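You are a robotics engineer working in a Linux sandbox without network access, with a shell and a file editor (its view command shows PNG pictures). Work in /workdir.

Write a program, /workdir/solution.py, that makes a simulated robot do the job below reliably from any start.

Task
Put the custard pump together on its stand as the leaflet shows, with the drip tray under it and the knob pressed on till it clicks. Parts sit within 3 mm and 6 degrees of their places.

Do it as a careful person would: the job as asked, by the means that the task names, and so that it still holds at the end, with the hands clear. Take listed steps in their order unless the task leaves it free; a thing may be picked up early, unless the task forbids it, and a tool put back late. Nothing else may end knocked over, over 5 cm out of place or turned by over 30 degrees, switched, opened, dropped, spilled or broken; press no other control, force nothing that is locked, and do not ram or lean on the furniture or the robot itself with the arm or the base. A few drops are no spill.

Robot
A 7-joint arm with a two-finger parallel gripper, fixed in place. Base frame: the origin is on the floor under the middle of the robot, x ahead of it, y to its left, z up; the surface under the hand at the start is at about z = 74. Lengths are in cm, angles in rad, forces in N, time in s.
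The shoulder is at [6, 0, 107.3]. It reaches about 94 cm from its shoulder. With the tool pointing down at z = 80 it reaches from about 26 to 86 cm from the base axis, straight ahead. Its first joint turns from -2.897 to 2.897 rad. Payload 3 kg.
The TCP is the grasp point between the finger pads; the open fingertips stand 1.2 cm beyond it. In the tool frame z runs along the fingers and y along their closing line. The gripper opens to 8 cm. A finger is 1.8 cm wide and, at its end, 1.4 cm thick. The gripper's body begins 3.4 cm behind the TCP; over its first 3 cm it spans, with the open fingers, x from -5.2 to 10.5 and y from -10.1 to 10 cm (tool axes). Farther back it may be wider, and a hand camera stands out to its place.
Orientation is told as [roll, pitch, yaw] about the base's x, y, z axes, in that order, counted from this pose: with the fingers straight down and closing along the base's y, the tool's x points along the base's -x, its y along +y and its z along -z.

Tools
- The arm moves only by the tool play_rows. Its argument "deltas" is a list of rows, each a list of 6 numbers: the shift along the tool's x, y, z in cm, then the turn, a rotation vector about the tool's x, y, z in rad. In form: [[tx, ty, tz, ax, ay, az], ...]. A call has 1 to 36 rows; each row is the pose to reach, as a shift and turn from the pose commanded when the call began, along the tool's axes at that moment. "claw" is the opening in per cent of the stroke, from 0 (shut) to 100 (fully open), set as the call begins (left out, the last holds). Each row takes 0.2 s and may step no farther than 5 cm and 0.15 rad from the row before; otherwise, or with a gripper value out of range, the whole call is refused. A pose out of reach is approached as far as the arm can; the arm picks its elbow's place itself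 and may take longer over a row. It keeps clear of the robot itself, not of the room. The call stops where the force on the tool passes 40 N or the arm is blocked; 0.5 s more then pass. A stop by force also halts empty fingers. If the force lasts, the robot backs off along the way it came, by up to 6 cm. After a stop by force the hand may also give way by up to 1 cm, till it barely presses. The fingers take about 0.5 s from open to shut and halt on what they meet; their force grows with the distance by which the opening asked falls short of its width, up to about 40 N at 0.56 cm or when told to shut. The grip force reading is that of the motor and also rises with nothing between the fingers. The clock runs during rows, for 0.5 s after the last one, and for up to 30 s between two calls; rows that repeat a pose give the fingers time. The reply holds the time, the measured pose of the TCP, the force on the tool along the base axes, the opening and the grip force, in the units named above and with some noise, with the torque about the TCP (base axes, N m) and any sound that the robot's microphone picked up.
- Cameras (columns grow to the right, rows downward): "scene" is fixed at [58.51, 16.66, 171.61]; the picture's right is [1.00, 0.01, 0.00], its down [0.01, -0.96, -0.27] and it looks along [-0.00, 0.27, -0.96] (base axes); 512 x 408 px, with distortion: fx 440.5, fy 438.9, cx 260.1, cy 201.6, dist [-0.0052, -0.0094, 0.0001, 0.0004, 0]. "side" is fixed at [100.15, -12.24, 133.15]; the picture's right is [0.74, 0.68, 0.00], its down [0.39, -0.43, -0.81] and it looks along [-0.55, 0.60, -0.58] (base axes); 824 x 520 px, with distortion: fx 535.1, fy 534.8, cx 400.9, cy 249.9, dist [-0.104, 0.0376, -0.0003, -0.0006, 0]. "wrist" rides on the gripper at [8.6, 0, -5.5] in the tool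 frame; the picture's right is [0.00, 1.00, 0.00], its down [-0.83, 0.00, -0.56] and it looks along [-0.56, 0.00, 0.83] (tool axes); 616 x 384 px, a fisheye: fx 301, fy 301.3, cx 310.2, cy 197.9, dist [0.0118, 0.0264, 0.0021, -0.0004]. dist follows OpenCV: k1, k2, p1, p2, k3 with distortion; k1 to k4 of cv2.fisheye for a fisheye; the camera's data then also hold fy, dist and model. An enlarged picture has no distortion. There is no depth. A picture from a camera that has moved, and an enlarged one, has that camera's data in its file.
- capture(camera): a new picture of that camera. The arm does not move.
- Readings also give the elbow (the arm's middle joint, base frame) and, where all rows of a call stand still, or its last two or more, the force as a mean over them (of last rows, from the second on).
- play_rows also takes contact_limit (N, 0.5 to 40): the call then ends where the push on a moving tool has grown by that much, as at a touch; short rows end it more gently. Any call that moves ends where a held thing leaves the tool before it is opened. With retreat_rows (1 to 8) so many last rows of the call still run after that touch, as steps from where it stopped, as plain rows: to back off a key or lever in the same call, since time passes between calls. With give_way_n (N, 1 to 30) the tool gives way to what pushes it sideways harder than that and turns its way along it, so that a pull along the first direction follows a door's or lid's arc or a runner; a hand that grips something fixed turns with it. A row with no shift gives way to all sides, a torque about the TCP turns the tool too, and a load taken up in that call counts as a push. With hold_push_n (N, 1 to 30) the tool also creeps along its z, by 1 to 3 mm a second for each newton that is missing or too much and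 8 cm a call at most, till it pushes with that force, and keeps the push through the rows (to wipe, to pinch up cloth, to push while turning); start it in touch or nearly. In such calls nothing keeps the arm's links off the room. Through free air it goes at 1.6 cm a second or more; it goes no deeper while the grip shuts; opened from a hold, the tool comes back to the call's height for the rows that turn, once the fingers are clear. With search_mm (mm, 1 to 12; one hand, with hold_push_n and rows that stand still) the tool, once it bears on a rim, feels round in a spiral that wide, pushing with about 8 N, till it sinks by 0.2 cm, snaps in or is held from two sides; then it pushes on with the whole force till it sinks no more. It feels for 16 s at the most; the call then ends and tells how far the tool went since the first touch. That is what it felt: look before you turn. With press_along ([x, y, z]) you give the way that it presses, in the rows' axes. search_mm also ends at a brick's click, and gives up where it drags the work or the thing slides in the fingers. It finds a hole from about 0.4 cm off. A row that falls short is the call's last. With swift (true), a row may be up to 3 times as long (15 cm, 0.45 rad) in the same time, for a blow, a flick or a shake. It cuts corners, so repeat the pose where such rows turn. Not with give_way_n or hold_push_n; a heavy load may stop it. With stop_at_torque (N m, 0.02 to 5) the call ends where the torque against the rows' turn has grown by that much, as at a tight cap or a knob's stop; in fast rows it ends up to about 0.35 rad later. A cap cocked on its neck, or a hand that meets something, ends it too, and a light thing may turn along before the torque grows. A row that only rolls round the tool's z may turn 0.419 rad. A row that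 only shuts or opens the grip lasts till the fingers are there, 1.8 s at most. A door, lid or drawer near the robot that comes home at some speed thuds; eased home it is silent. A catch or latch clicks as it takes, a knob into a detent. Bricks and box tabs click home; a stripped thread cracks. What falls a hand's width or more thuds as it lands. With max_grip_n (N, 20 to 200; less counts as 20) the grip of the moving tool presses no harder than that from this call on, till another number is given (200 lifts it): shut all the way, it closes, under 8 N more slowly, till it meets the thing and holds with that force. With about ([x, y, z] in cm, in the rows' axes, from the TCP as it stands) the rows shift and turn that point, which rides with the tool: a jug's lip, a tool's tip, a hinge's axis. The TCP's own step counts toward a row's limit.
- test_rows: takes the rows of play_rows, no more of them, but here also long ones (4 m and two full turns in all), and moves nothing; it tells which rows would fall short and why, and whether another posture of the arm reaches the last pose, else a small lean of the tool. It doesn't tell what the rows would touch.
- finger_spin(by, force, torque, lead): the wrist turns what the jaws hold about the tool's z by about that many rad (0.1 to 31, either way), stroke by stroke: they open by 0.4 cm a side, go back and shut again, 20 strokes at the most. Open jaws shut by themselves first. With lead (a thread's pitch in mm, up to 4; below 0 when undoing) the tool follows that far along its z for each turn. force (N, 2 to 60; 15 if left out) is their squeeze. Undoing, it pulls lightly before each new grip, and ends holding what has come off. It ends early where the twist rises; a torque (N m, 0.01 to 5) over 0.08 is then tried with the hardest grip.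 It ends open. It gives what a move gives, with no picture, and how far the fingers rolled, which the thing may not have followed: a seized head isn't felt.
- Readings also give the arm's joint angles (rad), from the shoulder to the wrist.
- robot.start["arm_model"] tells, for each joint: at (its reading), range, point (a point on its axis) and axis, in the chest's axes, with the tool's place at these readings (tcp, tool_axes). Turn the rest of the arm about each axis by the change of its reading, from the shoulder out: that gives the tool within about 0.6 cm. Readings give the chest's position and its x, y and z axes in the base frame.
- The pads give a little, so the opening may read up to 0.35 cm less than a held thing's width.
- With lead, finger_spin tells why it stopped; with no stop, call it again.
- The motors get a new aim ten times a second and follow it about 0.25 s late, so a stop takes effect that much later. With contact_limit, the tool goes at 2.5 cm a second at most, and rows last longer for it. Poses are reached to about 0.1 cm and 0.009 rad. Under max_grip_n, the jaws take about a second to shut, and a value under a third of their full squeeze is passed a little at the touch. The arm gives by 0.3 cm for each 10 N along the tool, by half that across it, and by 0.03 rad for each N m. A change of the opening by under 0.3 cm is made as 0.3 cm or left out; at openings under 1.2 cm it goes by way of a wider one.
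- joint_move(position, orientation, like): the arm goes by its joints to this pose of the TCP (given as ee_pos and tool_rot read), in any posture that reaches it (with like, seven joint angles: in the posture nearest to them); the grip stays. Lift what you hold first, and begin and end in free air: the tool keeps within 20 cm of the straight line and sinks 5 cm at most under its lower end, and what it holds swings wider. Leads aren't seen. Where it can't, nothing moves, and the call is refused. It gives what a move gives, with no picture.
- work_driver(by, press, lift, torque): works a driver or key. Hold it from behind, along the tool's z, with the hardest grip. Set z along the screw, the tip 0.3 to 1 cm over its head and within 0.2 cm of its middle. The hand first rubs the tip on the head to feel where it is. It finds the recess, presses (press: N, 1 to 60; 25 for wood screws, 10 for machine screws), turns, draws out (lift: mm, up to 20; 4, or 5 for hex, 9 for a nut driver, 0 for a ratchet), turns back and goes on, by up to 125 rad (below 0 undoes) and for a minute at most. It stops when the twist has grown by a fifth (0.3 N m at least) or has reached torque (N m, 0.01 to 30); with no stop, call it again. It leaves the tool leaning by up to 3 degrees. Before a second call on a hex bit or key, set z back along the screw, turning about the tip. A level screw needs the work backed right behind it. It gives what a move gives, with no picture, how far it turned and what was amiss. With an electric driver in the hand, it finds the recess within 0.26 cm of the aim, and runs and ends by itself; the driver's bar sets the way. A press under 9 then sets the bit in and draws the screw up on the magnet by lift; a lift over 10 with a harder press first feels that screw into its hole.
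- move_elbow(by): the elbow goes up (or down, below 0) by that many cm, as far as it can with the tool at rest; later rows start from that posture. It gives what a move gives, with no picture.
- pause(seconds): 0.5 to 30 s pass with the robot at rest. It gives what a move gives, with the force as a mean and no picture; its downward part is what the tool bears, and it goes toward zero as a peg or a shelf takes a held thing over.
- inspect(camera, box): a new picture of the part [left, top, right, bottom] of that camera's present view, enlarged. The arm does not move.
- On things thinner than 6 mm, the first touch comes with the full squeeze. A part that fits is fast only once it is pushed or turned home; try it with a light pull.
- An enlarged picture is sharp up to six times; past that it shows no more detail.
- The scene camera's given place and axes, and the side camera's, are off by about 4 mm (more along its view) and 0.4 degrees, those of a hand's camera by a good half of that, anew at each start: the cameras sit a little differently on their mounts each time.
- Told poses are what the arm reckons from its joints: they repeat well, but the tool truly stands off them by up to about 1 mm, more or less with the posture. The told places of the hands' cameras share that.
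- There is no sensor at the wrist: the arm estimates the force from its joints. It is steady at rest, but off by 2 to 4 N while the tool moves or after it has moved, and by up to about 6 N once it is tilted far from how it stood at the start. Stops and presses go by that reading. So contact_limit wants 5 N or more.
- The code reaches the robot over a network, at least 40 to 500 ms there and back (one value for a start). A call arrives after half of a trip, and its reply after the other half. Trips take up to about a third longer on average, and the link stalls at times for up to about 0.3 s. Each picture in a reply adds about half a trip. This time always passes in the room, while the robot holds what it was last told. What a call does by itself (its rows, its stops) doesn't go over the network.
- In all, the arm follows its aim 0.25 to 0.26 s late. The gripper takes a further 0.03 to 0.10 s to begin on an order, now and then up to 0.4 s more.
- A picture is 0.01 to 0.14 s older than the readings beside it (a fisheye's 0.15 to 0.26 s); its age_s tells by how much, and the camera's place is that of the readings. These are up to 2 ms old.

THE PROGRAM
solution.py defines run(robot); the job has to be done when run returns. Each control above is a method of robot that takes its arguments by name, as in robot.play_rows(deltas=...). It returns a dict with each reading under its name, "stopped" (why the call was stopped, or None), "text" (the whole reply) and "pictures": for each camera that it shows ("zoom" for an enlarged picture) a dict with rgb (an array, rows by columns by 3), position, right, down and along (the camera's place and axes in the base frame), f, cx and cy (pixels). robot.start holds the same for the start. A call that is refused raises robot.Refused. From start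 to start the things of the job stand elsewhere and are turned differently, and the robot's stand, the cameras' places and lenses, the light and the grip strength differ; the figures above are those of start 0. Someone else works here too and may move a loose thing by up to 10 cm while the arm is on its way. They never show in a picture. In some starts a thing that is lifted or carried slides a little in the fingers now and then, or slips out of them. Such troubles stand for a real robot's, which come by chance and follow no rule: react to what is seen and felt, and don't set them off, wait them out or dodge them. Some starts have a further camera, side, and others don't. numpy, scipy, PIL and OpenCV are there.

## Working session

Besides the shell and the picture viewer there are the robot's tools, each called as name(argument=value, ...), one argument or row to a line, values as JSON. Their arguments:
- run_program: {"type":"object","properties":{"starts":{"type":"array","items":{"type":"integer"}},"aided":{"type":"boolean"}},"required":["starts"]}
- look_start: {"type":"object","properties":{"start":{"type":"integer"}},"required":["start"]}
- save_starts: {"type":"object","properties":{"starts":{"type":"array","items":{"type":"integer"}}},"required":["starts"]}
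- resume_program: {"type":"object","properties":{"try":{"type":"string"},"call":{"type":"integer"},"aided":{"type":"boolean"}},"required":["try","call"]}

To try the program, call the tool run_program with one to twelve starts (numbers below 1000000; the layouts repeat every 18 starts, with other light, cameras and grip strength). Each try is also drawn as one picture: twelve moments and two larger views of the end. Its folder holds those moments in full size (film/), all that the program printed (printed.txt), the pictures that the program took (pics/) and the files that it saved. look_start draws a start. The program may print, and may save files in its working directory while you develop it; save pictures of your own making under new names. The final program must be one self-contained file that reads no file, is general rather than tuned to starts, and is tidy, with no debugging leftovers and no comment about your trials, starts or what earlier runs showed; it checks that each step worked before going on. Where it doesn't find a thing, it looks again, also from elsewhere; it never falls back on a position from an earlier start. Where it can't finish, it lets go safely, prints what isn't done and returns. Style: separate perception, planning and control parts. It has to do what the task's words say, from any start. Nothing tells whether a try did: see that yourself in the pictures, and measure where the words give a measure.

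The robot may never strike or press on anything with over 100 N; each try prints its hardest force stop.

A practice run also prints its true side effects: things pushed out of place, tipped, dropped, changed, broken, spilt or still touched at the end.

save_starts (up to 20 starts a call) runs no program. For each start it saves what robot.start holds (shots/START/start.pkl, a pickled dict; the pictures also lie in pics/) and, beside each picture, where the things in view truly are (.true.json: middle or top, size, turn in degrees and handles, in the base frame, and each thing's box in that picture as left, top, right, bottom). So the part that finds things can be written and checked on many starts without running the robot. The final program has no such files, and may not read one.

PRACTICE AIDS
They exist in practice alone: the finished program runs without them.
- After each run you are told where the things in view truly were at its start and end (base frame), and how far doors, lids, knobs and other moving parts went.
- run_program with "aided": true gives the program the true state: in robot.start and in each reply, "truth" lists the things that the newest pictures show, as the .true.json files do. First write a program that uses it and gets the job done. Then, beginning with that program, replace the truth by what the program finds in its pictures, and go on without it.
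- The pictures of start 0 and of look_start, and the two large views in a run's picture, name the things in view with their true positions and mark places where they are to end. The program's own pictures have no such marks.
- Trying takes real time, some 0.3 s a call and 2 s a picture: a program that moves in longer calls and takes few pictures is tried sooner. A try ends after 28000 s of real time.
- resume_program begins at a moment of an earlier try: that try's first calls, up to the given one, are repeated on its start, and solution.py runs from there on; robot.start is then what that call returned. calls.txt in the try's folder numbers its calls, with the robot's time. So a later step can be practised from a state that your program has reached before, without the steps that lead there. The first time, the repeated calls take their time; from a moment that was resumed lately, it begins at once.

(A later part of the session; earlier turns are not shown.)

```bash
cd /workdir && cat src/a_head.py src/b_shapes.py src/c_parts.py src/c_robot.py
```

```text
"""Assembles the custard pump on its stand. Lengths are in cm, angles in rad, forces in N."""

import itertools
from dataclasses import dataclass, replace
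from functools import cache

import cv2
import numpy as np
from scipy.optimize import least_squares
from scipy.spatial.transform import Rotation

UP = np.array([0.0, 0.0, 1.0])
DOWNWARD = np.diag([-1.0, 1.0, -1.0])


class Trouble(Exception):
    """A step did not work out; the message says what was seen or felt."""


class Impasse(Exception):
    """The job cannot be finished."""


# ======================================================================================
# Poses (4 x 4 matrices)
# ======================================================================================

def pose(position=(0, 0, 0), rotation=None):
    matrix = np.eye(4)
    matrix[:3, 3] = position
    if rotation is not None:
        matrix[:3, :3] = rotation
    return matrix


def turn(rotation_vector):
    return cv2.Rodrigues(np.array(rotation_vector, float))[0]


def turn_vector(rotation):
    return Rotation.from_matrix(rotation[:3, :3]).as_rotvec()


def upright(x, y, z, yaw=0.0):
    return pose((x, y, z), turn(UP * yaw))


def inverse(matrix):
    return pose(-matrix[:3, :3].T @ matrix[:3, 3], matrix[:3, :3].T)


def carry(matrix, points):
    return np.asarray(points, float) @ matrix[:3, :3].T + matrix[:3, 3]


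def shifted(matrix, shift):
    return pose(matrix[:3, 3] + shift, matrix[:3, :3])


def blend(first, last, share):
    spin = turn_vector(first[:3, :3].T @ last[:3, :3])
    return pose(first[:3, 3] + share * (last[:3, 3] - first[:3, 3]),
                first[:3, :3] @ turn(share * spin))


def gap(first, last):
    """Distance and angle between two poses."""
    return (np.linalg.norm(last[:3, 3] - first[:3, 3]),
            np.linalg.norm(turn_vector(first[:3, :3].T @ last[:3, :3])))


def unit(vectors):
    vectors = np.asarray(vectors, float)
    return vectors / np.maximum(np.linalg.norm(vectors, axis=-1, keepdims=True), 1e-9)


def dot(first, second):
    return np.sum(first * second, axis=-1, keepdims=True)


def wrap(angle):
    return (angle + np.pi) % (2 * np.pi) - np.pi


def heading(vector):
    return np.arctan2(vector[1], vector[0])


def lean(matrix):
    """Angle between a pose's z axis and the vertical."""
    return np.arccos(np.clip(matrix[2, 2], -1, 1))


def turn_onto(source, target):
    """The smallest rotation that takes one direction to another."""
    axis = np.cross(source, target)
    return turn(unit(axis) * np.arctan2(np.linalg.norm(axis), np.dot(source, target)))


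# ======================================================================================
# Shapes: each tells how far points are from it and which edges a camera would see
# ======================================================================================

class Turned:
    """A solid of revolution about z, from its outline of (radius, height) corners.

    Corners listed in `smooth` do not show as an edge.
    """

    CELL = 0.02
    ROOM = 2.0

    def __init__(self, outline, smooth=()):
        self.outline = np.array(outline, float)
        self.radius, self.height = self.outline.max(axis=0)
        self.rims = [corner for index, corner in enumerate(self.outline)
                     if corner[0] > 0 and index not in smooth]
        self.extent = np.array([self.radius + self.ROOM, self.height + 2 * self.ROOM])
        solid = np.zeros(np.int32(self.extent[::-1] / self.CELL) + 2, np.uint8)
        cv2.fillPoly(solid, [np.int32(np.round((self.outline + [0, self.ROOM]) / self.CELL))], 1)
        outside, inside = (cv2.distanceTransform(mask, cv2.DIST_L2, 5) for mask in (1 - solid, solid))
        self.section = (outside - np.maximum(inside - 1, 0)) * self.CELL

    def distance(self, points):
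        radius, height = np.hypot(points[..., 0], points[..., 1]), points[..., 2]
        column = np.int32(np.minimum(radius, self.extent[0]) / self.CELL + 0.5)
        row = np.int32(np.clip(height + self.ROOM, 0, self.extent[1]) / self.CELL + 0.5)
        beyond = np.hypot(np.maximum(radius - self.radius, 0),
                          np.maximum(np.abs(height - self.height / 2) - self.height / 2, 0))
        near = self.section[row, column]
        return np.where(beyond > self.ROOM, np.maximum(beyond, near), near)

    def contains(self, points):
        return self.distance(points) < -0.015

    def edges(self, eye, spacing):
        """Points and directions of the rims, and of the outline as seen from `eye`."""
        points, directions = [], []
        for radius, height in self.rims:
            angle = np.linspace(0, 2 * np.pi, int(2 * np.pi * radius / spacing) + 4, endpoint=False)
            points.append(np.c_[radius * np.cos(angle), radius * np.sin(angle), height + 0 * angle])
            directions.append(np.c_[-np.sin(angle), np.cos(angle), 0 * angle])
        for low, high in zip(self.outline, np.roll(self.outline, -1, axis=0)):
            out, rise = high - low
            if rise < 0.25 or min(low[0], high[0]) == 0:
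                continue
            cosine = (low[0] + out / rise * (eye[2] - low[1])) / max(np.hypot(*eye[:2]), 1e-6)
            if abs(cosine) >= 1:
                continue
            count = int(np.hypot(out, rise) / spacing) + 1
            radius, height = (low + (np.arange(count)[:, None] + 0.5) / count * (high - low)).T
            for angle in heading(eye) + np.array([-1, 1]) * np.arccos(cosine):
                points.append(np.c_[radius * np.cos(angle), radius * np.sin(angle), height])
                directions.append(np.tile(unit([out * np.cos(angle), out * np.sin(angle), rise]),
                                          (count, 1)))
        return np.vstack(points), np.vstack(directions)


@dataclass(eq=False)
class Slab:
    """An upright prism over a rectangle with rounded corners, hollow if `wall` is given."""

    x: tuple
    y: tuple
    z: tuple
    corner: float = 0.0
    wall: float = 0.0

    def _sideways(self, points):
        across = np.abs(points[..., 0] - sum(self.x) / 2) - (self.x[1] - self.x[0]) / 2 + self.corner
        along = np.abs(points[..., 1] - sum(self.y) / 2) - (self.y[1] - self.y[0]) / 2 + self.corner
        return (np.hypot(np.maximum(across, 0), np.maximum(along, 0))
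                + np.minimum(np.maximum(across, along), 0) - self.corner)

    def distance(self, points):
        side = self._sideways(points)
        level = np.abs(points[..., 2] - sum(self.z) / 2) - (self.z[1] - self.z[0]) / 2
        return np.hypot(np.maximum(side, 0), np.maximum(level, 0)) + np.minimum(np.maximum(side, level), 0)

    def contains(self, points):
        side = self._sideways(points)
        solid = (side < -0.03) & (points[..., 2] > self.z[0] + 0.03) & (points[..., 2] < self.z[1] - 0.03)
        return solid & (side > 0.03 - self.wall) if self.wall else solid

    def border(self, spacing, inset=0.0):
        """Points and directions round the rectangle."""
        radius = max(self.corner - inset, 0.0)
        keep = inset + radius
        (left, right), (near, far) = self.x, self.y
        centres = np.array([[right - keep, far - keep], [left + keep, far - keep],
                            [left + keep, near + keep], [right - keep, near + keep]])
        points, angles = [], []
        for index, centre in enumerate(centres):
            count = int(radius * np.pi / 2 / spacing)
            arc = (index + (np.arange(count) + 0.5) / max(count, 1)) * np.pi / 2
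            run = centres[(index + 1) % 4] - centre
            count = int(np.linalg.norm(run) / spacing)
            share = (np.arange(count)[:, None] + 0.5) / max(count, 1)
            angles += [arc, np.full(count, (index + 1) * np.pi / 2)]
            points += [np.tile(centre, (len(arc), 1)), centre + share * run]
        angle = np.concatenate(angles)
        return (np.vstack(points) + radius * np.c_[np.cos(angle), np.sin(angle)],
                np.c_[-np.sin(angle), np.cos(angle), 0 * angle])

    def edges(self, eye, spacing):
        loops = [(0.0, self.z[0]), (0.0, self.z[1])] + ([(self.wall, self.z[1])] if self.wall else [])
        points, directions = [], []
        for inset, height in loops:
            flat, along = self.border(spacing, inset)
            points.append(np.c_[flat, np.full(len(flat), height)])
            directions.append(along)
        return np.vstack(points), np.vstack(directions)


class Floor(Slab):
    """A slab that hides things but has no edges of its own."""

    def edges(self, eye, spacing):
        return np.zeros((2, 0, 3))


@dataclass(eq=False)
class Pierced:
    """A shape with an upright hole through it; the hole's wall is a shape of its own."""

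    shape: Slab
    centre: tuple
    radius: float

    def distance(self, points):
        return np.maximum(self.shape.distance(points), self._within(points))

    def contains(self, points):
        return self.shape.contains(points) & (self._within(points) < 0)

    def edges(self, eye, spacing):
        return self.shape.edges(eye, spacing)

    def _within(self, points):
        return self.radius - np.hypot(points[..., 0] - self.centre[0], points[..., 1] - self.centre[1])


@dataclass(eq=False)
class Coil:
    """A wire wound about z, ending above the x axis."""

    middle: float
    wire: float
    height: float
    turns: float

    @property
    def radius(self):
        return self.middle + self.wire

    def sleeve(self):
        """The tube that the turns fill."""
        inner = self.middle - self.wire
        return Turned([(inner, 0), (self.radius, 0), (self.radius, self.height), (inner, self.height)])

    def distance(self, points):
        return np.hypot(np.maximum(np.hypot(points[..., 0], points[..., 1]) - self.radius, 0),
                        np.maximum(np.abs(points[..., 2] - self.height / 2) - self.height / 2, 0))

    def contains(self, points):
        pitch = (self.height - 2 * self.wire) / self.turns
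        phase = np.arctan2(points[..., 1], points[..., 0]) / (2 * np.pi)
        below = np.round((self.height - self.wire - points[..., 2]) / pitch + phase) - phase
        rise = points[..., 2] - (self.height - self.wire - below * pitch)
        out = np.hypot(points[..., 0], points[..., 1]) - self.middle
        return (below >= 0) & (below <= self.turns) & (np.hypot(out, rise) < self.wire - 0.025)

    def edges(self, eye, spacing):
        pitch = (self.height - 2 * self.wire) / self.turns
        below = np.arange(0, self.turns, spacing / (2 * np.pi * self.middle))
        cosine, sine = np.cos(-2 * np.pi * below), np.sin(-2 * np.pi * below)
        core = np.c_[self.middle * cosine, self.middle * sine, self.height - self.wire - below * pitch]
        along = unit(np.c_[-sine, cosine, np.full(len(below), pitch / (2 * np.pi * self.middle))])
        aside = self.wire * unit(np.cross(along, eye - core))
        return np.vstack([core + aside, core - aside]), np.vstack([along, along])


class Built:
    """Several shapes, each at its own pose, that move as one."""

    def __init__(self, *members):
        self.members = [member if isinstance(member, tuple) else (member, np.eye(4)) for member in members]

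    def distance(self, points):
        return np.min([shape.distance(carry(inverse(place), points)) for shape, place in self.members], axis=0)

    def contains(self, points):
        return np.any([shape.contains(carry(np.linalg.inv(place), points))
                       for shape, place in self.members], axis=0)

    def edges(self, eye, spacing):
        points, directions = [], []
        for shape, place in self.members:
            at, along = shape.edges(carry(np.linalg.inv(place), eye), spacing)
            points.append(carry(place, at))
            directions.append(along @ place[:3, :3].T)
        return np.vstack(points), np.vstack(directions)


@cache
def skeleton(shape):
    """Points along a shape's edges."""
    return shape.edges(1e3 * UP, 0.7)[0]


@cache
def bounds(shape):
    """The middle and the half sizes of the box round a shape."""
    low, high = skeleton(shape).min(axis=0), skeleton(shape).max(axis=0)
    return (low + high) / 2, (high - low) / 2 + 0.1


def middle_of(shape, place):
    return carry(place, bounds(shape)[0])


def lowest(shape, place):
    return carry(place, skeleton(shape))[:, 2].min()

# ======================================================================================
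# The pump's parts and the other things on the table
# ======================================================================================

@dataclass(frozen=True)
class Look:
    """How a thing shows from above: a band of one colour at one height. `least` is the score that tells it."""

    least: float
    colour: str
    height: float
    inner: float
    outer: float
    rim: float = 0.0
    turns: int = 1


@dataclass(frozen=True)
class Hold:
    """Where the fingers take a part (in its own axes), how wide it is there and their opening."""

    point: tuple
    width: float
    opening: float
    squeeze_to: float = 0.0
    endwise: bool = False


@dataclass(frozen=True)
class Rest:
    """How a part may lie after a fall, and how the pads can take it then.

    `leans` are those of its axis, and let go at a lean of `rights` it stands up by itself (in degrees).
    `colour` shows most at `anchor`, a height on that axis.
    """

    leans: tuple
    rights: float
    colour: str
    anchor: float
    holds: tuple = ()
    reversible: bool = False


@dataclass(frozen=True)
class Seat:
    """Where a part's foot sits over the stand's foot, what it slides on, and for how far.

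    A part is let go `drop` above its seat where the hand cannot follow it all the way.
    """

    height: float
    onto: str
    travel: float
    drop: float = 0.0


@dataclass(frozen=True, eq=False)
class Kind:
    name: str
    shape: object
    look: Look
    hold: Hold = None
    seat: Seat = None
    rest: Rest = None


TABLE_LEVEL = 74.0
HOLE = np.array([0.0, -2.0, 7.6])
BORE = Turned([(0.85, 0), (1.3, 0), (1.3, 1.2), (0.95, 1.2), (0.85, 1.1)], smooth=(1, 2))
STAND = Kind(
    "stand",
    Built(Slab((-6.5, 6.5), (-8, 8), (0.3, 1.41), 0.15),
          Slab((4.2, 4.9), (-5.0, 2.7), (1.4, 2.02)), Slab((-4.9, -4.2), (-5.0, 2.7), (1.4, 2.02)),
          Slab((-4.2, 4.2), (2.15, 2.7), (1.4, 2.02)),
          Pierced(Slab((-2.1, 2.1), (-4.2, 7.4), (6.4, 7.6), 1.1), HOLE[:2], 1.1),
          (BORE, pose(HOLE - 1.2 * UP)),
          (Turned([(0, 0), (1.2, 0), (1.2, 5), (0, 5)], smooth=(1, 2)), pose((0, 5.4, 1.4)))),
    Look(0.5, "blue", 2.0, 0.0, 6.5, turns=36))

TRAY = Kind(
    "drip tray",
    Built(Slab((-4, 4), (-4, 4), (0.27, 1.38), 0.72, wall=0.27), Floor((-3.9, 3.9), (-3.9, 3.9), (0.05, 0.35), 0.72),
          Slab((-0.68, 0.68), (-7.2, -3.9), (0.18, 1.8), 0.15)),
    Look(0.75, "white", 1.0, 0.0, 4.0, turns=36),
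    Hold((0, -5.9, 1.55), 1.35, 3.2), Seat(1.4, "stand", 6.8), Rest((0,), 0, "white", 0.7))
NOZZLE = Kind(
    "nozzle",
    Turned([(0, 0), (0.48, 0), (0.8, 0.9), (0.8, 2.6), (1.2, 2.6), (1.2, 4.65), (1.05, 4.8), (0.5, 4.8),
            (0.5, 4.0), (0, 4.0)], smooth=(8,)),
    Look(0.7, "yellow", 4.6, 0.0, 1.2, 1.2),
    Hold((0, 0, 4.3), 2.35, 3.8), Seat(5.0, "stand", 2.6),
    Rest((0, 90, 180), 0, "yellow", 2.8,
         (Hold((0, 0, 3.9), 2.35, 3.8), Hold((0, 0, 1.2), 1.55, 3.2), Hold((0, 0, 2.4), 4.75, 6.0, endwise=True))))
RING = Kind(
    "seal ring",
    Turned([(1.35, 0), (1.85, 0), (1.9, 0.05), (1.9, 0.75), (1.85, 0.8), (1.35, 0.8), (1.25, 0.7), (1.25, 0.1)],
           smooth=(0, 1, 4)),
    Look(0.6, "red", 0.7, 1.25, 1.9, 1.9),
    Hold((0, 0, 1.33), 3.55, 5.2, squeeze_to=3.55), Seat(7.6, "nozzle", 2.2, drop=1.5),
    Rest((0, 90), 45, "red", 0.4, (Hold((0, 0, 0.6), 3.55, 5.2, squeeze_to=3.55),), reversible=True))
BARREL = Kind(
    "barrel",
    Turned([(1.4, 0), (1.7, 0), (1.7, 5.15), (1.66, 5.2), (1.4, 5.2), (1.27, 5.06), (1.27, 0.14)],
           smooth=(0, 3, 6)),
    Look(0.75, "dark", 5.1, 0.0, 1.25, 1.6),
    Hold((0, 0, 4.4), 3.35, 4.8), Seat(8.4, "nozzle", 1.4),
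    Rest((0, 90), 20, "steel", 2.6, (Hold((0, 0, 3.8), 3.35, 4.8), Hold((0, 0, 2.6), 5.15, 6.4, endwise=True)),
         reversible=True))
SPRING = Kind(
    "spring", Coil(0.985, 0.16, 2.64, 5),
    Look(0.4, "green", 2.0, 0.5, 1.15, turns=8),
    Hold((0, 0, 2.7), 2.2, 3.7), Seat(9.8, "barrel", 3.8, drop=2.7),
    Rest((0, 90), 24, "green", 1.3, (Hold((0, 0, 2.35), 2.2, 3.7), Hold((0, 0, 1.3), 2.6, 4.0, endwise=True)),
         reversible=True))
HOPPER = Kind(
    "hopper",
    Turned([(1.9, 0), (2.2, 0), (2.2, 2.0), (5.3, 4.6), (5.3, 7.2), (5.12, 7.2), (5.05, 7.13), (5.05, 4.85),
            (1.3, 1.8), (1.3, 1.4), (1.76, 1.4), (1.76, 0.14)], smooth=(0, 5, 9, 10, 11)),
    Look(0.6, "", 7.2, 0.0, 5.3, 5.2),
    Hold((0, 5.15, 6.6), 0.35, 2.4), Seat(12.2, "barrel", 1.4),
    Rest((0, 56, 90, 180), 14, "steel", 4.3, tuple(Hold((0, side, 6.3), 0.35, 2.4) for side in (-5.15, 5.15))))
PLUNGER = Kind(
    "plunger",
    Turned([(0, 0), (1.05, 0), (1.2, 0.15), (1.2, 2.0), (0.5, 2.15), (0.5, 11.05), (0.35, 11.2), (0, 11.2)],
           smooth=(1, 4)),
    Look(0.5, "white", 2.5, 0.5, 1.2, 1.25),
    Hold((0, 0, 10.3), 0.95, 2.6), Seat(12.4, "hopper", 1.6),
    Rest((0, 94), 0, "white", 1.5, tuple(Hold((0, 0, height), 0.95, 2.6) for height in (9.8, 8.0, 5.5, 3.6))))
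SIEVE = Kind(
    "sieve",
    Turned([(0.68, 0), (4.86, 0), (4.86, 0.95), (4.52, 0.95), (4.52, 0.3), (0.9, 0.3), (0.9, 2.08), (0.68, 2.1),
            (0.55, 1.95), (0.55, 0.13)], smooth=(0, 5, 9)),
    Look(0.7, "yellow", 0.9, 0.0, 4.85, 4.85),
    Hold((0, 0, 2.45), 1.7, 3.2), Seat(16.8, "plunger", 6.8, drop=1.7), Rest((0, 164), 40, "yellow", 0.5))
LID = Kind(
    "lid",
    Turned([(0.7, 0.6), (4.5, 0.6), (4.5, 0), (4.8, 0), (4.95, 0.15), (4.95, 0.6), (5.41, 0.6), (5.41, 0.89),
            (5.32, 1.01), (1.1, 1.0), (1.1, 2.55), (1.05, 2.6), (0.76, 2.6), (0.55, 2.4), (0.55, 0.75)],
           smooth=(0, 1, 2, 3, 5, 9, 11, 14)),
    Look(0.9, "white", 1.0, 1.2, 5.4, 5.4),
    Hold((0, 0, 2.55), 2.1, 3.6), Seat(18.8, "plunger", 4.2), Rest((0, 159), 40, "white", 0.8))
KNOB = Kind(
    "knob",
    Turned([(0.66, 0), (1.2, 0), (1.2, 1.0), (1.65, 1.0), (1.9, 1.25), (1.9, 2.19), (1.4, 2.7), (0, 2.7),
            (0, 1.05), (0.52, 1.05), (0.52, 0.14)], smooth=(0, 2, 6, 9, 10)),
    Look(0.8, "dark", 2.2, 0.0, 1.9, 1.9),
    Hold((0, 0, 2.1), 3.65, 5.2), Seat(22.55, "plunger", 1.05),
    Rest((0, 58, 90, 180), 20, "dark", 1.5,
         (Hold((0, 0, 1.7), 3.65, 5.2), Hold((0, 0, -0.2), 2.35, 3.9), Hold((0, 0, 1.35), 2.65, 4.4, endwise=True))))

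STEPS = (TRAY, NOZZLE, RING, BARREL, SPRING, HOPPER, PLUNGER, SIEVE, LID, KNOB)

HOLDER = Kind(
    "parts holder",
    Built(Pierced(Slab((-5.5, 5.5), (-2.25, 2.25), (0, 2.3), 0.6), (2.75, 0), 1.4)),
    Look(0.65, "brown", 2.0, 0.0, 2.6, turns=36))
FINDING_ORDER = (SIEVE, LID, HOLDER, PLUNGER, HOPPER, TRAY, RING, SPRING, KNOB, NOZZLE, BARREL)
POCKET = np.array([2.75, 0.0, 0.5])
TARTLET = Kind(
    "tartlet", Turned([(0, 0.4), (1.8, 0.4), (2.55, 2.5), (1.9, 2.7), (0, 2.7)], smooth=(1,)),
    Look(1.0, "yellow", 2.5, 0.0, 1.8, 1.9))
UNDER_TARTLET = Turned([(0, 0), (6, 0), (6, 0.8), (0, 0.8)])
LEAFLET_SIZE = np.array([42.0, 30.3])
LEAFLET_SLOPE = np.radians(62)
LEAFLET = Built((Slab((-21, 21), (0, LEAFLET_SIZE[1]), (-0.2, 0)), pose((0, 0, 0.15), turn([LEAFLET_SLOPE, 0, 0]))))


def is_upright(place):
    return lean(place) < 0.35


def resting(kind, point, angle, yaw):
    """The place of a part that rests at a point, anchor over it, with its axis leaning by an angle toward yaw."""
    place = pose(rotation=turn(yaw * UP) @ turn([0, angle, 0])) @ pose(-kind.rest.anchor * UP)
    return shifted(place, point - (lowest(kind.shape, place) if angle else place[2, 3]) * UP)


def ends(kind, place):
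    """A part's place, and the same room filled the other way up if both its ends are alike."""
    return [place, place @ pose(kind.shape.height * UP, turn([np.pi, 0, 0]))] if kind.rest.reversible else [place]


def squared(place, direction):
    """A round part's place, spun about its axis so that its y comes nearest to a direction."""
    return place @ upright(0, 0, 0, heading(direction @ place[:3, :3]) - np.pi / 2)


# ======================================================================================
# The robot's body
# ======================================================================================

SHOULDER = np.array([6.0, 0.0, 107.3])
UPPER_ARM, FOREARM, WRIST_OFFSET, TOOL_LENGTH = 32.66, 39.28, 8.8, 20.7
UPPER_KINK, FORE_KINK = 0.255, 0.212
TWIST_MIDDLE, TWIST_SPAN = -0.785, 2.7
FINGERTIP, PAD_PIVOT, FINGER_HALF_WIDTH, STROKE = 1.2, 0.7, 0.9, 8.0


def twist_within_range(angle):
    return wrap(angle - TWIST_MIDDLE) + TWIST_MIDDLE


class Posture:
    """Where the arm's joints are, with the elbow up, for an array of tool poses."""

    def __init__(self, tools):
        self.axis = tools[:, :3, 2]
        self.neck = tools[:, :3, 3] - TOOL_LENGTH * self.axis
        self.forearm = outward = unit((self.neck - SHOULDER) * [1, 1, 0])
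        for _ in range(8):
            square = np.cross(UP, outward)
            hinge = np.cross(self.axis, self.forearm)
            hinge = hinge * np.sign(dot(hinge, -square)) - 0.03 * square
            self.hinge = unit(hinge - dot(hinge, self.axis) * self.axis)
            ahead = np.cross(self.hinge, self.axis)
            self.wrist = self.neck - WRIST_OFFSET * ahead
            outward = unit((self.wrist - SHOULDER) * [1, 1, 0])
            span = np.linalg.norm(self.wrist - SHOULDER, axis=1, keepdims=True)
            pitch = np.arcsin((self.wrist - SHOULDER)[:, 2:] / span)
            rise, dip = (np.arccos(np.clip((near ** 2 + span ** 2 - far ** 2) / (2 * near * span), -1, 1))
                         for near, far in ((UPPER_ARM, FOREARM), (FOREARM, UPPER_ARM)))
            self.elbow = SHOULDER + UPPER_ARM * (np.cos(pitch + rise) * outward + np.sin(pitch + rise) * UP)
            self.forearm = np.cos(pitch - dip - FORE_KINK) * outward + np.sin(pitch - dip - FORE_KINK) * UP
        self.spare = UPPER_ARM + FOREARM - span[:, 0]
        self.joints = np.hstack([
            np.arctan2(outward[:, 1:2], outward[:, :1]), np.pi / 2 - pitch - rise - UPPER_KINK, 0 * span,
            rise + dip + UPPER_KINK + FORE_KINK,
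            np.arctan2(dot(np.cross(-square, self.hinge), self.forearm), dot(-square, self.hinge)),
            np.arctan2(dot(self.forearm, ahead), dot(self.forearm, self.axis)),
            twist_within_range(np.arctan2(dot(np.cross(-ahead, tools[:, :3, 0]), self.axis),
                                          dot(-ahead, tools[:, :3, 0])))])

    def balls(self):
        """Centres and radii of balls that cover the arm from the shoulder to the hand."""
        left, back, square = -self.hinge, -self.forearm, unit(np.cross(UP, self.wrist - SHOULDER))
        spots = [(self.wrist + aside * left, 5.3) for aside in (-3.3, 0, 4, 7.8)]
        spots += [(self.neck + along * self.axis, 5.0) for along in (-3.4, 0, 3, 6)]
        spots += [((self.neck + self.wrist) / 2, 5.3)]
        spots += [(self.wrist + along * back + aside * left, radius) for along, aside, radius in
                  ((4, 8.5, 4.5), (8, 8, 4.5), (12, 7, 4.5), (16, 5, 5), (20, 2, 6), (24, 0, 6.2), (29, 0, 6.5), (34, 0, 7))]
        spots += [(self.elbow + aside * square, 6.0) for aside in (-5.5, 0, 5.5)]
        spots += [(SHOULDER + share * (self.elbow - SHOULDER), 8.5) for share in np.linspace(0, 0.8, 5)]
        return np.stack([np.c_[centres, np.full(len(centres), radius)] for centres, radius in spots], axis=1)


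def packed(x, y, z, radius, spacing):
    """Balls of one radius that fill a box, as rows of centre and radius."""
    axes = [np.linspace(low + radius, high - radius, int(np.ceil((high - low - 2 * radius) / spacing)) + 1)
            for low, high in (x, y, z)]
    return np.array([(*centre, radius) for centre in itertools.product(*axes)])


def finger_boxes(opening):
    half = opening / 2
    return [(x, tuple(sorted((side * half, side * (half + thickness)))), z)
            for x, thickness, z in (((-0.9, 0.9), 1.4, (-0.8, 1.2)), ((-1.05, 1.05), 2.0, (-2.0, -0.8)),
                                    ((-1.05, 1.05), 2.6, (-3.4, -2.0))) for side in (-1, 1)]


def finger_screens(opening, tool):
    """The fingers as things that hide what is behind them, a little enlarged."""
    return [(Slab(*((low - 0.1, high + 0.1) for low, high in box)), tool) for box in finger_boxes(opening)]


@cache
def hand_balls(opening):
    """Balls that cover the hand, in the tool's axes, grown by the gap that each must keep."""
    fingers = np.vstack([packed(*box, 0.1, 0.75) for box in finger_boxes(opening)])
    body = np.vstack([packed((-2.1, 2.1), (-10.3, 10.3), (-5.4, -3.4), 1.0, 1.2),
                      packed((-3.2, 3.2), (-10.3, 10.3), (-10.5, -4.8), 1.6, 1.7),
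                      packed((-5.2, -2.5), (-1.7, 1.7), (-8.5, -4.5), 0.7, 1.2),
                      packed((7.4, 10.9), (-1.5, 1.5), (-8.0, -4.3), 0.9, 1.2),
                      packed((3.0, 9.0), (-1.2, 1.2), (-11.0, -6.5), 1.2, 1.5)])
    return np.vstack([fingers + [0, 0, 0, 0.1], body + [0, 0, 0, 0.5]])


def placed(balls, tools):
    """Balls that ride with the tool, for each of the tool poses."""
    centres = balls[:, :3] @ tools[:, :3, :3].transpose(0, 2, 1) + tools[:, None, :3, 3]
    return np.concatenate([centres, np.broadcast_to(balls[:, 3:], centres.shape[:2] + (1,))], axis=2)


def tool_rotation(yaw, tilt=0.0):
    """The tool pointing down, turned by yaw; a positive tilt lowers the side that bears the camera."""
    return turn(UP * yaw) @ turn([0, -tilt, 0]) @ DOWNWARD
```

```bash
cd /workdir && cat src/k_plan.py
```

```text
# ======================================================================================
# Planning: clearances, routes, grasps and ways into the seats
# ======================================================================================

AMPLE = 2.5
HOVER = 4.0
LOOK_HEIGHT = 7.0
AWKWARD = 18.0
STEEPEST = 1.3
TILTS = np.radians([0, 10, -10, 18, -18, 26, -26, 34, -34, 42, -42, 48, -48])
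TRAY_WAYS = [[(0, -7.6, HOVER), (0, -7.6, 0.03), (0, 0.08, 0.03)]] + [
    [(x, y, height + HOVER), (x, y, height), (0, -0.7, height), (0, -0.7, 0.03), (0, 0.08, 0.03)]
    for x, y, height in ((0, -7.2, 1.6), (0, -7.2, 3.0), (7, -0.7, 1.2), (-7, -0.7, 1.2), (7, -0.7, 3.0), (-7, -0.7, 3.0))]


@dataclass
class Choice:
    """Tool poses to pass through and how awkward they are; for a grasp, also the load that it gives."""

    cost: float
    tools: np.ndarray = None
    load: Load = None


def planned(choice, message):
    """The tool poses of a choice; a trouble if there was no way."""
    if choice.tools is None:
        raise Trouble(message)
    return choice.tools


def gaps(balls, solids, level):
    """For the table and each solid, and for each pose, the least gap that the balls leave."""
    centres, radii = balls[..., :3], balls[..., 3]
    least = [(centres[..., 2] - radii).min(axis=1) - level]
    for shape, place in solids:
        middle, half = bounds(shape)
        local = carry(inverse(place), centres)
        near = np.all(np.abs(local - middle) < half + (radii + AMPLE)[..., None], axis=-1)
        room = np.full(radii.shape, AMPLE)
        room[near] = shape.distance(local[near]) - radii[near]
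        least.append(room.min(axis=1))
    return np.minimum(least, AMPLE)


def robot_gaps(table, tools, opening, load=None):
    hand = hand_balls(round(opening, 1))
    balls = [placed(hand if load is None else np.vstack([hand, load.balls()]), tools),
             Posture(tools).balls() + [0, 0, 0, 1.0]]
    return gaps(np.concatenate(balls, axis=1), table.solids(), table.level)


def strain(tools):
    """How hard each pose is on the arm; infinite where it cannot be taken."""
    posture = Posture(tools)
    roll, bend, twist = posture.joints[:, 4:].T
    tilt = np.arccos(np.clip(-tools[:, 2, 2], -1, 1))
    possible = ((posture.spare > 0.3) & (posture.spare < 46) & (np.abs(roll) < 1.1) & (bend > -0.4)
                & (np.abs(twist - TWIST_MIDDLE) < TWIST_SPAN) & (tilt < STEEPEST))
    cost = (0.6 * np.maximum(2.5 - posture.spare, 0) ** 2 + 2 * roll ** 2 + 0.1 * twist ** 2
            + 30 * np.maximum(tilt - 0.8, 0) ** 2)
    return np.where(possible, cost, np.inf)


def easiest(table, options, opening, load=None):
    """The least awkward of several options, each a series of tool poses; the last poses are checked first."""
    options = np.array(options)
    costs = strain(options.reshape(-1, 4, 4)).reshape(options.shape[:2]).max(axis=1)
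    room = np.full((len(table.solids()) + 1, len(options)), AMPLE)
    for step in reversed(range(options.shape[1])):
        possible = np.isfinite(costs)
        if not possible.any():
            return Choice(np.inf)
        room[:, possible] = np.minimum(room[:, possible], robot_gaps(table, options[possible, step], opening, load))
        costs[room.min(axis=0) < 0] = np.inf
    costs += np.sum(np.maximum(1.8 - room, 0) ** 2, axis=0)
    return Choice(costs.min(), options[costs.argmin()] if np.isfinite(costs.min()) else None)


def within_reach(tools, spare=0.8):
    """The poses, drawn toward the robot as far as needed."""
    tools = np.array(tools)
    for _ in range(4):
        lacking = np.maximum(spare - Posture(tools).spare, 0)[:, None]
        tools[:, :3, 3] -= lacking * unit((tools[:, :3, 3] - SHOULDER) * [1, 1, 0])
    return tools


def to_polar(tool):
    """Azimuth, radius, height, two angles of lean and the wrist's twist."""
    offset = tool[:3, 3] - SHOULDER
    local = turn(-heading(offset) * UP) @ tool[:3, :3]
    swing = turn_onto(-UP, local[:, 2])
    twist, joint = -heading(-(swing.T @ local)[:, 0]), Posture(tool[None]).joints[0, 6]
    return np.r_[heading(offset), np.hypot(*offset[:2]), tool[2, 3], turn_vector(swing)[:2],
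                 joint + wrap(twist - joint)]


def from_polar(values):
    azimuth, radius, height, lean_x, lean_y, twist = values
    spin = turn(azimuth * UP)
    return pose(SHOULDER * [1, 1, 0] + spin @ [radius, 0, height],
                spin @ turn([lean_x, lean_y, 0]) @ tool_rotation(-twist))


def route(table, start, goal, opening, load=None):
    """Three legs of tool poses from start to goal: up as far as needed, round the robot's axis, and down."""
    first, last = to_polar(start), to_polar(goal)
    spare = min(0.8, *Posture(np.array([start, goal])).spare)
    best = Choice(np.inf)
    for detour, rise, pull in sorted((rise + pull, rise, pull) for rise in np.arange(0, 33, 2.5) for pull in (0, 8, 18)):
        if 0.4 * detour >= best.cost:
            break
        high = [np.r_[end[0], max(end[1] - pull, min(end[1], 38)), max(first[2], last[2]) + rise, end[3:]]
                for end in (first, last)]
        knots = np.array([first, *high, last])
        counts = np.int32(np.linalg.norm(np.diff(knots, axis=0) * [70, 1, 1, 14, 14, 14], axis=1) / 1.8) + 1
        tools = within_reach([start] + [from_polar(near + share * (far - near))
                                        for near, far, count in zip(knots, knots[1:], counts)
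                                        for share in np.arange(1, count + 1) / count], spare)
        room = robot_gaps(table, tools, opening, load)
        cost = 0.4 * detour + np.sum((AMPLE - room[1:]) ** 2)
        if np.all(room >= np.minimum(room[:, :1], 0) - 0.05) and cost < best.cost:
            best = Choice(cost, np.split(tools[1:], np.cumsum(counts)[:2]))
    if best.tools is None:
        raise Trouble("there is no clear route for the arm")
    return best.tools


def parking_poses(table, eye):
    """High poses beside the work from which the arm hides little of it from an eye, best first."""
    centre = table.centre()
    points = np.array([centre + (x, y, 0) for x in range(-36, 37, 6) for y in range(-36, 37, 6)
                       if np.hypot(x, y) < 37 and 40 < np.linalg.norm((centre + (x, y, 0) - SHOULDER)[:2]) < 88])
    azimuths = heading(centre - SHOULDER) + np.array([-1.0, -0.7, -0.35, 0, 0.35, 0.7, 1.0])
    tools = np.array([from_polar([azimuth, radius, table.level + 32, 0, 0, 0]) for azimuth in azimuths for radius in (32, 42)])
    balls, rays = Posture(tools).balls(), unit(points - eye)
    offsets = balls[:, :, None, :3] - eye
    hides = np.linalg.norm(offsets - dot(offsets, rays) * rays, axis=-1) < balls[:, :, 3:] + 6
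    costs = hides.any(axis=1).mean(axis=1) + 0.001 * np.linalg.norm(tools[:, :3, 3] - centre, axis=1)
    first = tools[costs.argmin()]
    return first, tools[np.argmin(costs + (np.linalg.norm(tools[:, :3, 3] - first[:3, 3], axis=1) < 25))]


def lookouts(table):
    """Poses from which the hand camera looks down on the table, part by part."""
    azimuth = heading(table.centre() - SHOULDER)
    return [from_polar([azimuth + aside, 48, table.level + 32, 0, 0, 0]) for aside in (0, 0.4, -0.4)]


def calibration_poses(table, kind):
    """Poses that show a thing to the hand camera from all round and in several parts of its picture."""
    over = table.places[kind][:3, 3] + (LOOK_HEIGHT + 4) * UP
    azimuth = heading(over - SHOULDER)
    views = ((1.2, 0, 0), (0, 0, 0), (0, 0, 10), (0, 0, -10), (0, -0.45, 0), (-1.6, 0, 0), (-3.1, 0, 0))
    return [easiest(table, [[pose(over + lift * UP, tool_rotation(azimuth - twist, tilt)) @ pose((0, aside, 0))]
                            for lift in (0, 3, 6, 10)], STROKE) for twist, tilt, aside in views]


def viewing_poses(table, kind, point, opening, lens_at):
    """Two poses from which the hand camera sees, from different sides, a part that may rest at a point; best first."""
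    over = point + max(2 * bounds(kind.shape)[1][2] + 5, 11) * UP
    points = np.array([carry(place, [1.5, 0, 1]) for place in spun(pose(point), 8)])
    solids, choices = Built(*table.solids()), []
    for yaw in heading(point - SHOULDER) + np.arange(-1.6, 3.3, 0.4):
        tools = within_reach([pose(over + lift * UP, tool_rotation(yaw)) for lift in (0, 4, 8, 13)])
        choice = easiest(table, tools[:, None], opening)
        if np.isfinite(choice.cost):
            lens = lens_at(choice.tools[0])
            unseen = hidden(points, lens.eye, solids, 25.0) | ~lens.shows(lens.project(points), 30)
            choices.append((choice.cost + 30 * unseen.mean(), unit(lens.eye - point), choice.tools[0]))
    pairs = [(first[0] + second[0] + 25 * first[1] @ second[1], first[2], second[2])
             for first, second in itertools.combinations(sorted(choices, key=lambda choice: choice[0]), 2)]
    return min(pairs, key=lambda pair: pair[0])[1:] if pairs else ()


def tip_reach(tilt):
    """How far below the pads' pivot the fingers end when the tool is tilted."""
    return (FINGERTIP - PAD_PIVOT) * np.cos(tilt) + FINGER_HALF_WIDTH * abs(np.sin(tilt))


def grip_of(kind, tilt, flip):
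    """The tool's pose in an upright part's axes. The fingers reach no deeper for a tilt."""
    rotation = tool_rotation(np.pi / 2 * (kind is TRAY) + flip, tilt)
    return pose(kind.hold.point + (tip_reach(tilt) - FINGERTIP) * UP, rotation) @ pose(-PAD_PIVOT * UP)


def alike(kind, place):
    """The poses in which a part would fill the same room."""
    return [place] if kind is TRAY else spun(place, 24)


def along(tool, offsets, spacing=2.0):
    """The tool shifted through a series of offsets, with poses in between."""
    offsets = np.array(offsets, float)
    points = [offsets[0]] + [near + share * (far - near) for near, far in zip(offsets, offsets[1:])
                             for share in np.linspace(0, 1, int(np.linalg.norm(far - near) / spacing) + 2)[1:]]
    return np.array([shifted(tool, point) for point in points])


def way_in(table, load):
    """How to bring a held part into its seat: the tool's poses from the hover to the release."""
    kind, seat = load.kind, table.seat(load.kind)
    if kind is not TRAY:
        offsets = np.outer([kind.seat.travel + HOVER, kind.seat.drop], UP)
        return easiest(table, [along(goal @ inverse(load.place), offsets, 2.5) for goal in alike(kind, seat)],
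                       load.hold.opening)
    tool, best = seat @ inverse(load.place), Choice(np.inf)
    for rank, way in enumerate(TRAY_WAYS):
        offsets = np.array(way) @ seat[:3, :3].T
        tools = along(tool, offsets)
        around = table.without(STAND)
        cost = 5 * (rank > 0) + rank / 2 + easiest(table, [tools], load.hold.opening).cost + easiest(around, [tools], 0.0, load).cost
        if cost < best.cost:
            best = Choice(cost, np.array([shifted(tool, offset) for offset in offsets]))
    return best


def way_out(table, load, tool, on_pump):
    """How to take a part that has just been gripped clear of what it rests on."""
    if not on_pump or load.kind is not TRAY:
        return within_reach([shifted(tool, (3.5 + on_pump * load.kind.seat.travel) * UP)], 0.3)
    seat = table.seat(TRAY)
    out = carry(inverse(seat), (tool @ load.place)[:3, 3])[1] - TRAY_WAYS[0][0][1]
    return along(tool, [1.5 * UP, 1.5 * UP - out * seat[:3, 1]])


def way_onto(table, kind, opening):
    """How to bring the fingertips down on top of a part in its seat."""
    top = carry(table.seat(kind), kind.shape.height * UP)
    for tilt in TILTS:
        tips = pose((0.05 + FINGER_HALF_WIDTH * abs(np.sin(tilt))) * UP, tool_rotation(0, tilt)) @ pose(-FINGERTIP * UP)
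        options = [along(spot @ tips, np.outer([kind.seat.travel + HOVER, 0], UP)) for spot in spun(pose(top), 24)]
        choice = easiest(table.without(kind).without(table.base_of(kind)), options, opening)
        if choice.cost < AWKWARD:
            return choice
    return Choice(np.inf)


def sighting_pose(table, load, opening, hover, lens_at, points):
    """A pose near the hover from which the hand camera sees the points past the held part."""
    back = -unit(hover[:3, 0] * [1, 1, 0])
    best = Choice(np.inf, hover)
    shifts = [away * back + aside * np.cross(UP, back) + lift * UP for away, aside, lift in
              itertools.product((0, 2, 4, 6, 8, 11, 15), (0, 5, -5, 10, -10, 15, -15), (0, 2.5, 5, 9, 13))]
    for shift in sorted(shifts, key=np.linalg.norm):
        tool, cost = shifted(hover, shift), 0.3 * np.linalg.norm(shift)
        if cost >= best.cost:
            break
        lens = lens_at(tool)
        screens = Built((load.kind.shape, tool @ load.place), *finger_screens(opening, tool))
        cost += 30 * np.mean(hidden(points, lens.eye, screens, 25.0) | ~lens.shows(lens.project(points), 8))
        cost += 20 * max(0.65 - unit(lens.eye - points.mean(axis=0))[2], 0)
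        if cost < best.cost and np.isfinite(easiest(table, [[tool]], opening, load).cost):
            best = Choice(cost, tool)
    return best.tools


def way_down(table, load, spot):
    """How to put a held part on the table at a spot."""
    if abs(np.pi - lean(load.place) - lean(spot)) > STEEPEST:
        return Choice(np.inf)
    tools = [goal @ inverse(squared(load.place, np.array([0, 1, 0])) if lean(spot) > 0.1 else load.place)
             for goal in alike(load.kind, spot)]
    options = [along(tool, np.outer([HOVER, 0], UP)) for tool in tools if tool[2, 2] < 0 and abs(tool[2, 1]) < 0.6]
    return easiest(table, options, load.hold.opening) if options else Choice(np.inf)


def approach(tool, backward):
    return along(tool, np.outer([LOOK_HEIGHT, 0], backward), 2.5)


def usual_grips(kind, place):
    """For each way to take a part by its usual hold: the price, the load, and the options from the look at it down."""
    standing = is_upright(place)
    for tilt, flip in itertools.product(TILTS, (0, np.pi) if any(kind.hold.point[:2]) else (0,)):
        grip = grip_of(kind, tilt, flip)
        tools = [spot @ grip for spot in alike(kind, place)]
        yield (14 * tilt ** 2 + 3 * abs(tilt) if standing else 3 * tilt ** 2 + 3, Load(kind, kind.hold, inverse(grip)),
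               [approach(tool, UP if standing else -tool[:3, 2]) for tool in tools])


def fallen_grips(kind, place, level):
    """The same for a part that lies or stands on its head; the fingers close along the table."""
    for tilt, hold, end, side, depth in itertools.product(TILTS, kind.rest.holds, ends(kind, place), (0, np.pi), (1.0, 0.6)):
        yaw = heading(end[:, 2])
        point = carry(squared(end, turn(yaw * UP)[:, 1]), hold.point)
        bite = min(depth + 0.2 * abs(np.sin(tilt)), point[2] - level - 0.22)
        if bite < 0.5 or (depth < 1 and bite < depth):
            continue
        rotation = tool_rotation(yaw + side + np.pi / 2 * hold.endwise, tilt)
        tool = pose(point + (tip_reach(tilt) - bite) * UP, rotation) @ pose(-PAD_PIVOT * UP)
        load = Load(kind, hold, inverse(tool) @ end)
        tools = [spot @ inverse(load.place) for spot in spun(end, 12 if lean(end) > np.pi - 0.2 else 1)]
        yield (3 * tilt ** 2 + 6 * max(1 - bite, 0) + 2 * hold.endwise, load,
               [approach(tool, -tool[:3, 2]) for tool in tools])


def grips(table, kind):
    place = table.places[kind]
    yield from usual_grips(kind, place)
    if not is_upright(place):
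        yield from fallen_grips(kind, place, table.level)


def possible_loads(table, kind):
    """The ways of holding a loose part that the hand can get to."""
    return (load for _, load, options in grips(table, kind) if np.isfinite(easiest(table, options, load.hold.opening).cost))


def grasp(table, kind, onward):
    """The best grasp of a loose part; `onward` prices what follows with that load."""
    best, rest = Choice(np.inf), table.without(kind)
    for price, load, options in grips(table, kind):
        if price < best.cost and price + (taking := easiest(table, options, load.hold.opening)).cost < best.cost:
            cost = price + taking.cost + onward(rest, load).cost
            if cost < best.cost:
                best = Choice(cost, taking.tools, load)
    return best


def free_points(table, kind, radius):
    """Points among the things on the table with a radius free round them, nearest and roomiest first."""
    solids = table.without(kind).solids()
    low, high = table.ground.min(axis=0), table.ground.max(axis=0)
    points = np.array([(x, y, table.level) for x in np.arange(low[0], high[0], 2.0) for y in np.arange(low[1], high[1], 2.0)
                       if cv2.pointPolygonTest(table.ground, (float(x), float(y)), True) > 0.4 * radius + 0.5])
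    room = np.min([shape.distance(carry(inverse(place), points + 0.7 * UP)) for shape, place in solids], axis=0)
    reach = np.linalg.norm((points - SHOULDER)[:, :2], axis=1)
    cost = (0.1 * np.linalg.norm(points - table.places[kind][:3, 3], axis=1) + np.maximum(radius + 7 - room, 0)
            + 0.5 * np.maximum(np.abs(reach - 60) - 12, 0))
    chosen = []
    for index in np.argsort(cost):
        if room[index] > radius + 1.5 and all(np.linalg.norm(points[index] - point) > 4.2 for point in chosen):
            chosen.append(points[index])
    return chosen[:16]


def standing_spots(table, kind):
    middle, half = bounds(kind.shape)
    yaws = heading(table.seat(kind)[:, 0]) + np.array([0, 0.9, -0.9] if kind is TRAY else [0])
    return [upright(*point, yaw) @ pose(-middle * [1, 1, 0])
            for point in free_points(table, kind, 0.8 * np.linalg.norm(half[:2])) for yaw in yaws]


def leaning_spots(table, kind, leans):
    """Free places for a part with its axis at one of these leans, in degrees."""
    places = [(point, resting(kind, point, np.radians(angle), yaw))
              for point in free_points(table, kind, 0.6 * bounds(kind.shape)[1].max() + 0.5)
              for angle in leans for yaw in np.arange(12) * np.pi / 6]
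    spots = [shifted(place, (point - middle_of(kind.shape, place)) * [1, 1, 0]) for point, place in places]
    solids = Built(*table.solids([kind]))
    return [spot for spot in spots if solids.distance(carry(spot, skeleton(kind.shape))).min() > 1.2]


def lying_spots(table, kind):
    return leaning_spots(table, kind, [angle for angle in kind.rest.leans if 0 < angle < 120][:1])


def first_spot(table, kind, loads, spots, limit=AWKWARD):
    """The first of the spots on which the part can be put down with one of the loads, or None."""
    rest = table.without(kind)
    return next((spot for spot in spots if any(way_down(rest, load, spot).cost < limit for load in loads)), None)


def resting_spot(table, load, tool):
    """A free spot on which the part can be put down as it is held, or None."""
    table = table.with_place(load.kind, tool @ load.place)
    spots = standing_spots(table, load.kind) + lying_spots(table, load.kind)
    return first_spot(table, load.kind, [load], spots, np.inf)


def fitting_cost(table, kind):
    return grasp(table.at_step(kind), kind, way_in).cost


def graspable(table, kind):
    return any(possible_loads(table, kind))


def hinders(table, other, kind):
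    """Whether a part would be easier to fit, or could be taken at all, without another."""
    cleared = table.without(other)
    return fitting_cost(cleared, kind) < AWKWARD <= fitting_cost(table, kind) or graspable(cleared, kind) > graspable(table, kind)


def set_aside(table, moved, for_kind):
    """A spot on which one part stands so that it and another (or the same) are easy to take, or None."""
    loads = list(possible_loads(table, moved))
    trials = (table.with_place(moved, spot) for spot in standing_spots(table, moved) if first_spot(table, moved, loads, [spot]) is not None)
    return next((after.places[moved] for after in trials
                 if fitting_cost(after, moved) < AWKWARD and (moved is for_kind or graspable(after, for_kind))), None)


def lay_better(table, kind):
    """A spot for a fallen part that cannot be stood up in one go, or None.

    It is let go where it rights itself, or toppled if it is on its head, or laid down so that it can be fitted from there.
    """
    loads = list(possible_loads(table, kind))
    if not loads:
        return None
    if lean(table.places[kind]) > 2.2:
        return first_spot(table, kind, loads, leaning_spots(table, kind, (95, 115)))
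    spot = first_spot(table, kind, loads, leaning_spots(table, kind, [kind.rest.rights])) if kind.rest.rights else None
    if spot is not None or fitting_cost(table, kind) < AWKWARD + 6 or not (spots := lying_spots(table, kind)):
        return spot
    then = table.at_step(kind).without(kind)
    endings = sorted(((price + way_in(then, load).cost, load) for price, load, _ in fallen_grips(kind, spots[0], table.level)),
                     key=lambda ending: ending[0])[:10]

    def fits_from(spot):
        takes = ((price, load, spot @ inverse(load.place)) for price, load in endings if price < AWKWARD)
        return any(price + easiest(then.with_place(kind, spot), [approach(tool, -tool[:3, 2])], load.hold.opening).cost
                   < AWKWARD + 3 for price, load, tool in takes)

    return first_spot(table, kind, loads, filter(fits_from, spots))


def preparation(table, kind):
    """The part and spot of a move that should come before this part is fitted, or None."""
    for later in table.loose():
        then = table.at_step(later)
        for other in then.loose()[1:]:
            then = then.without(other)
        if later is not kind and not graspable(then, later) and (spot := set_aside(table, later, later)) is not None:
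            return later, spot
    if not is_upright(table.places[kind]):
        if (spot := set_aside(table, kind, kind)) is not None or (spot := lay_better(table, kind)) is not None:
            return kind, spot
    if fitting_cost(table, kind) < AWKWARD + 6 * (not is_upright(table.places[kind])):
        return None
    sites = [table.places[kind][:3, 3], table.seat(kind)[:3, 3]]
    for moved in sorted(table.loose(), key=lambda other: np.linalg.norm(sites - table.places[other][:3, 3], axis=1).min()):
        if (moved is kind or hinders(table, moved, kind)) and (spot := set_aside(table, moved, kind)) is not None:
            return moved, spot
    return None
```

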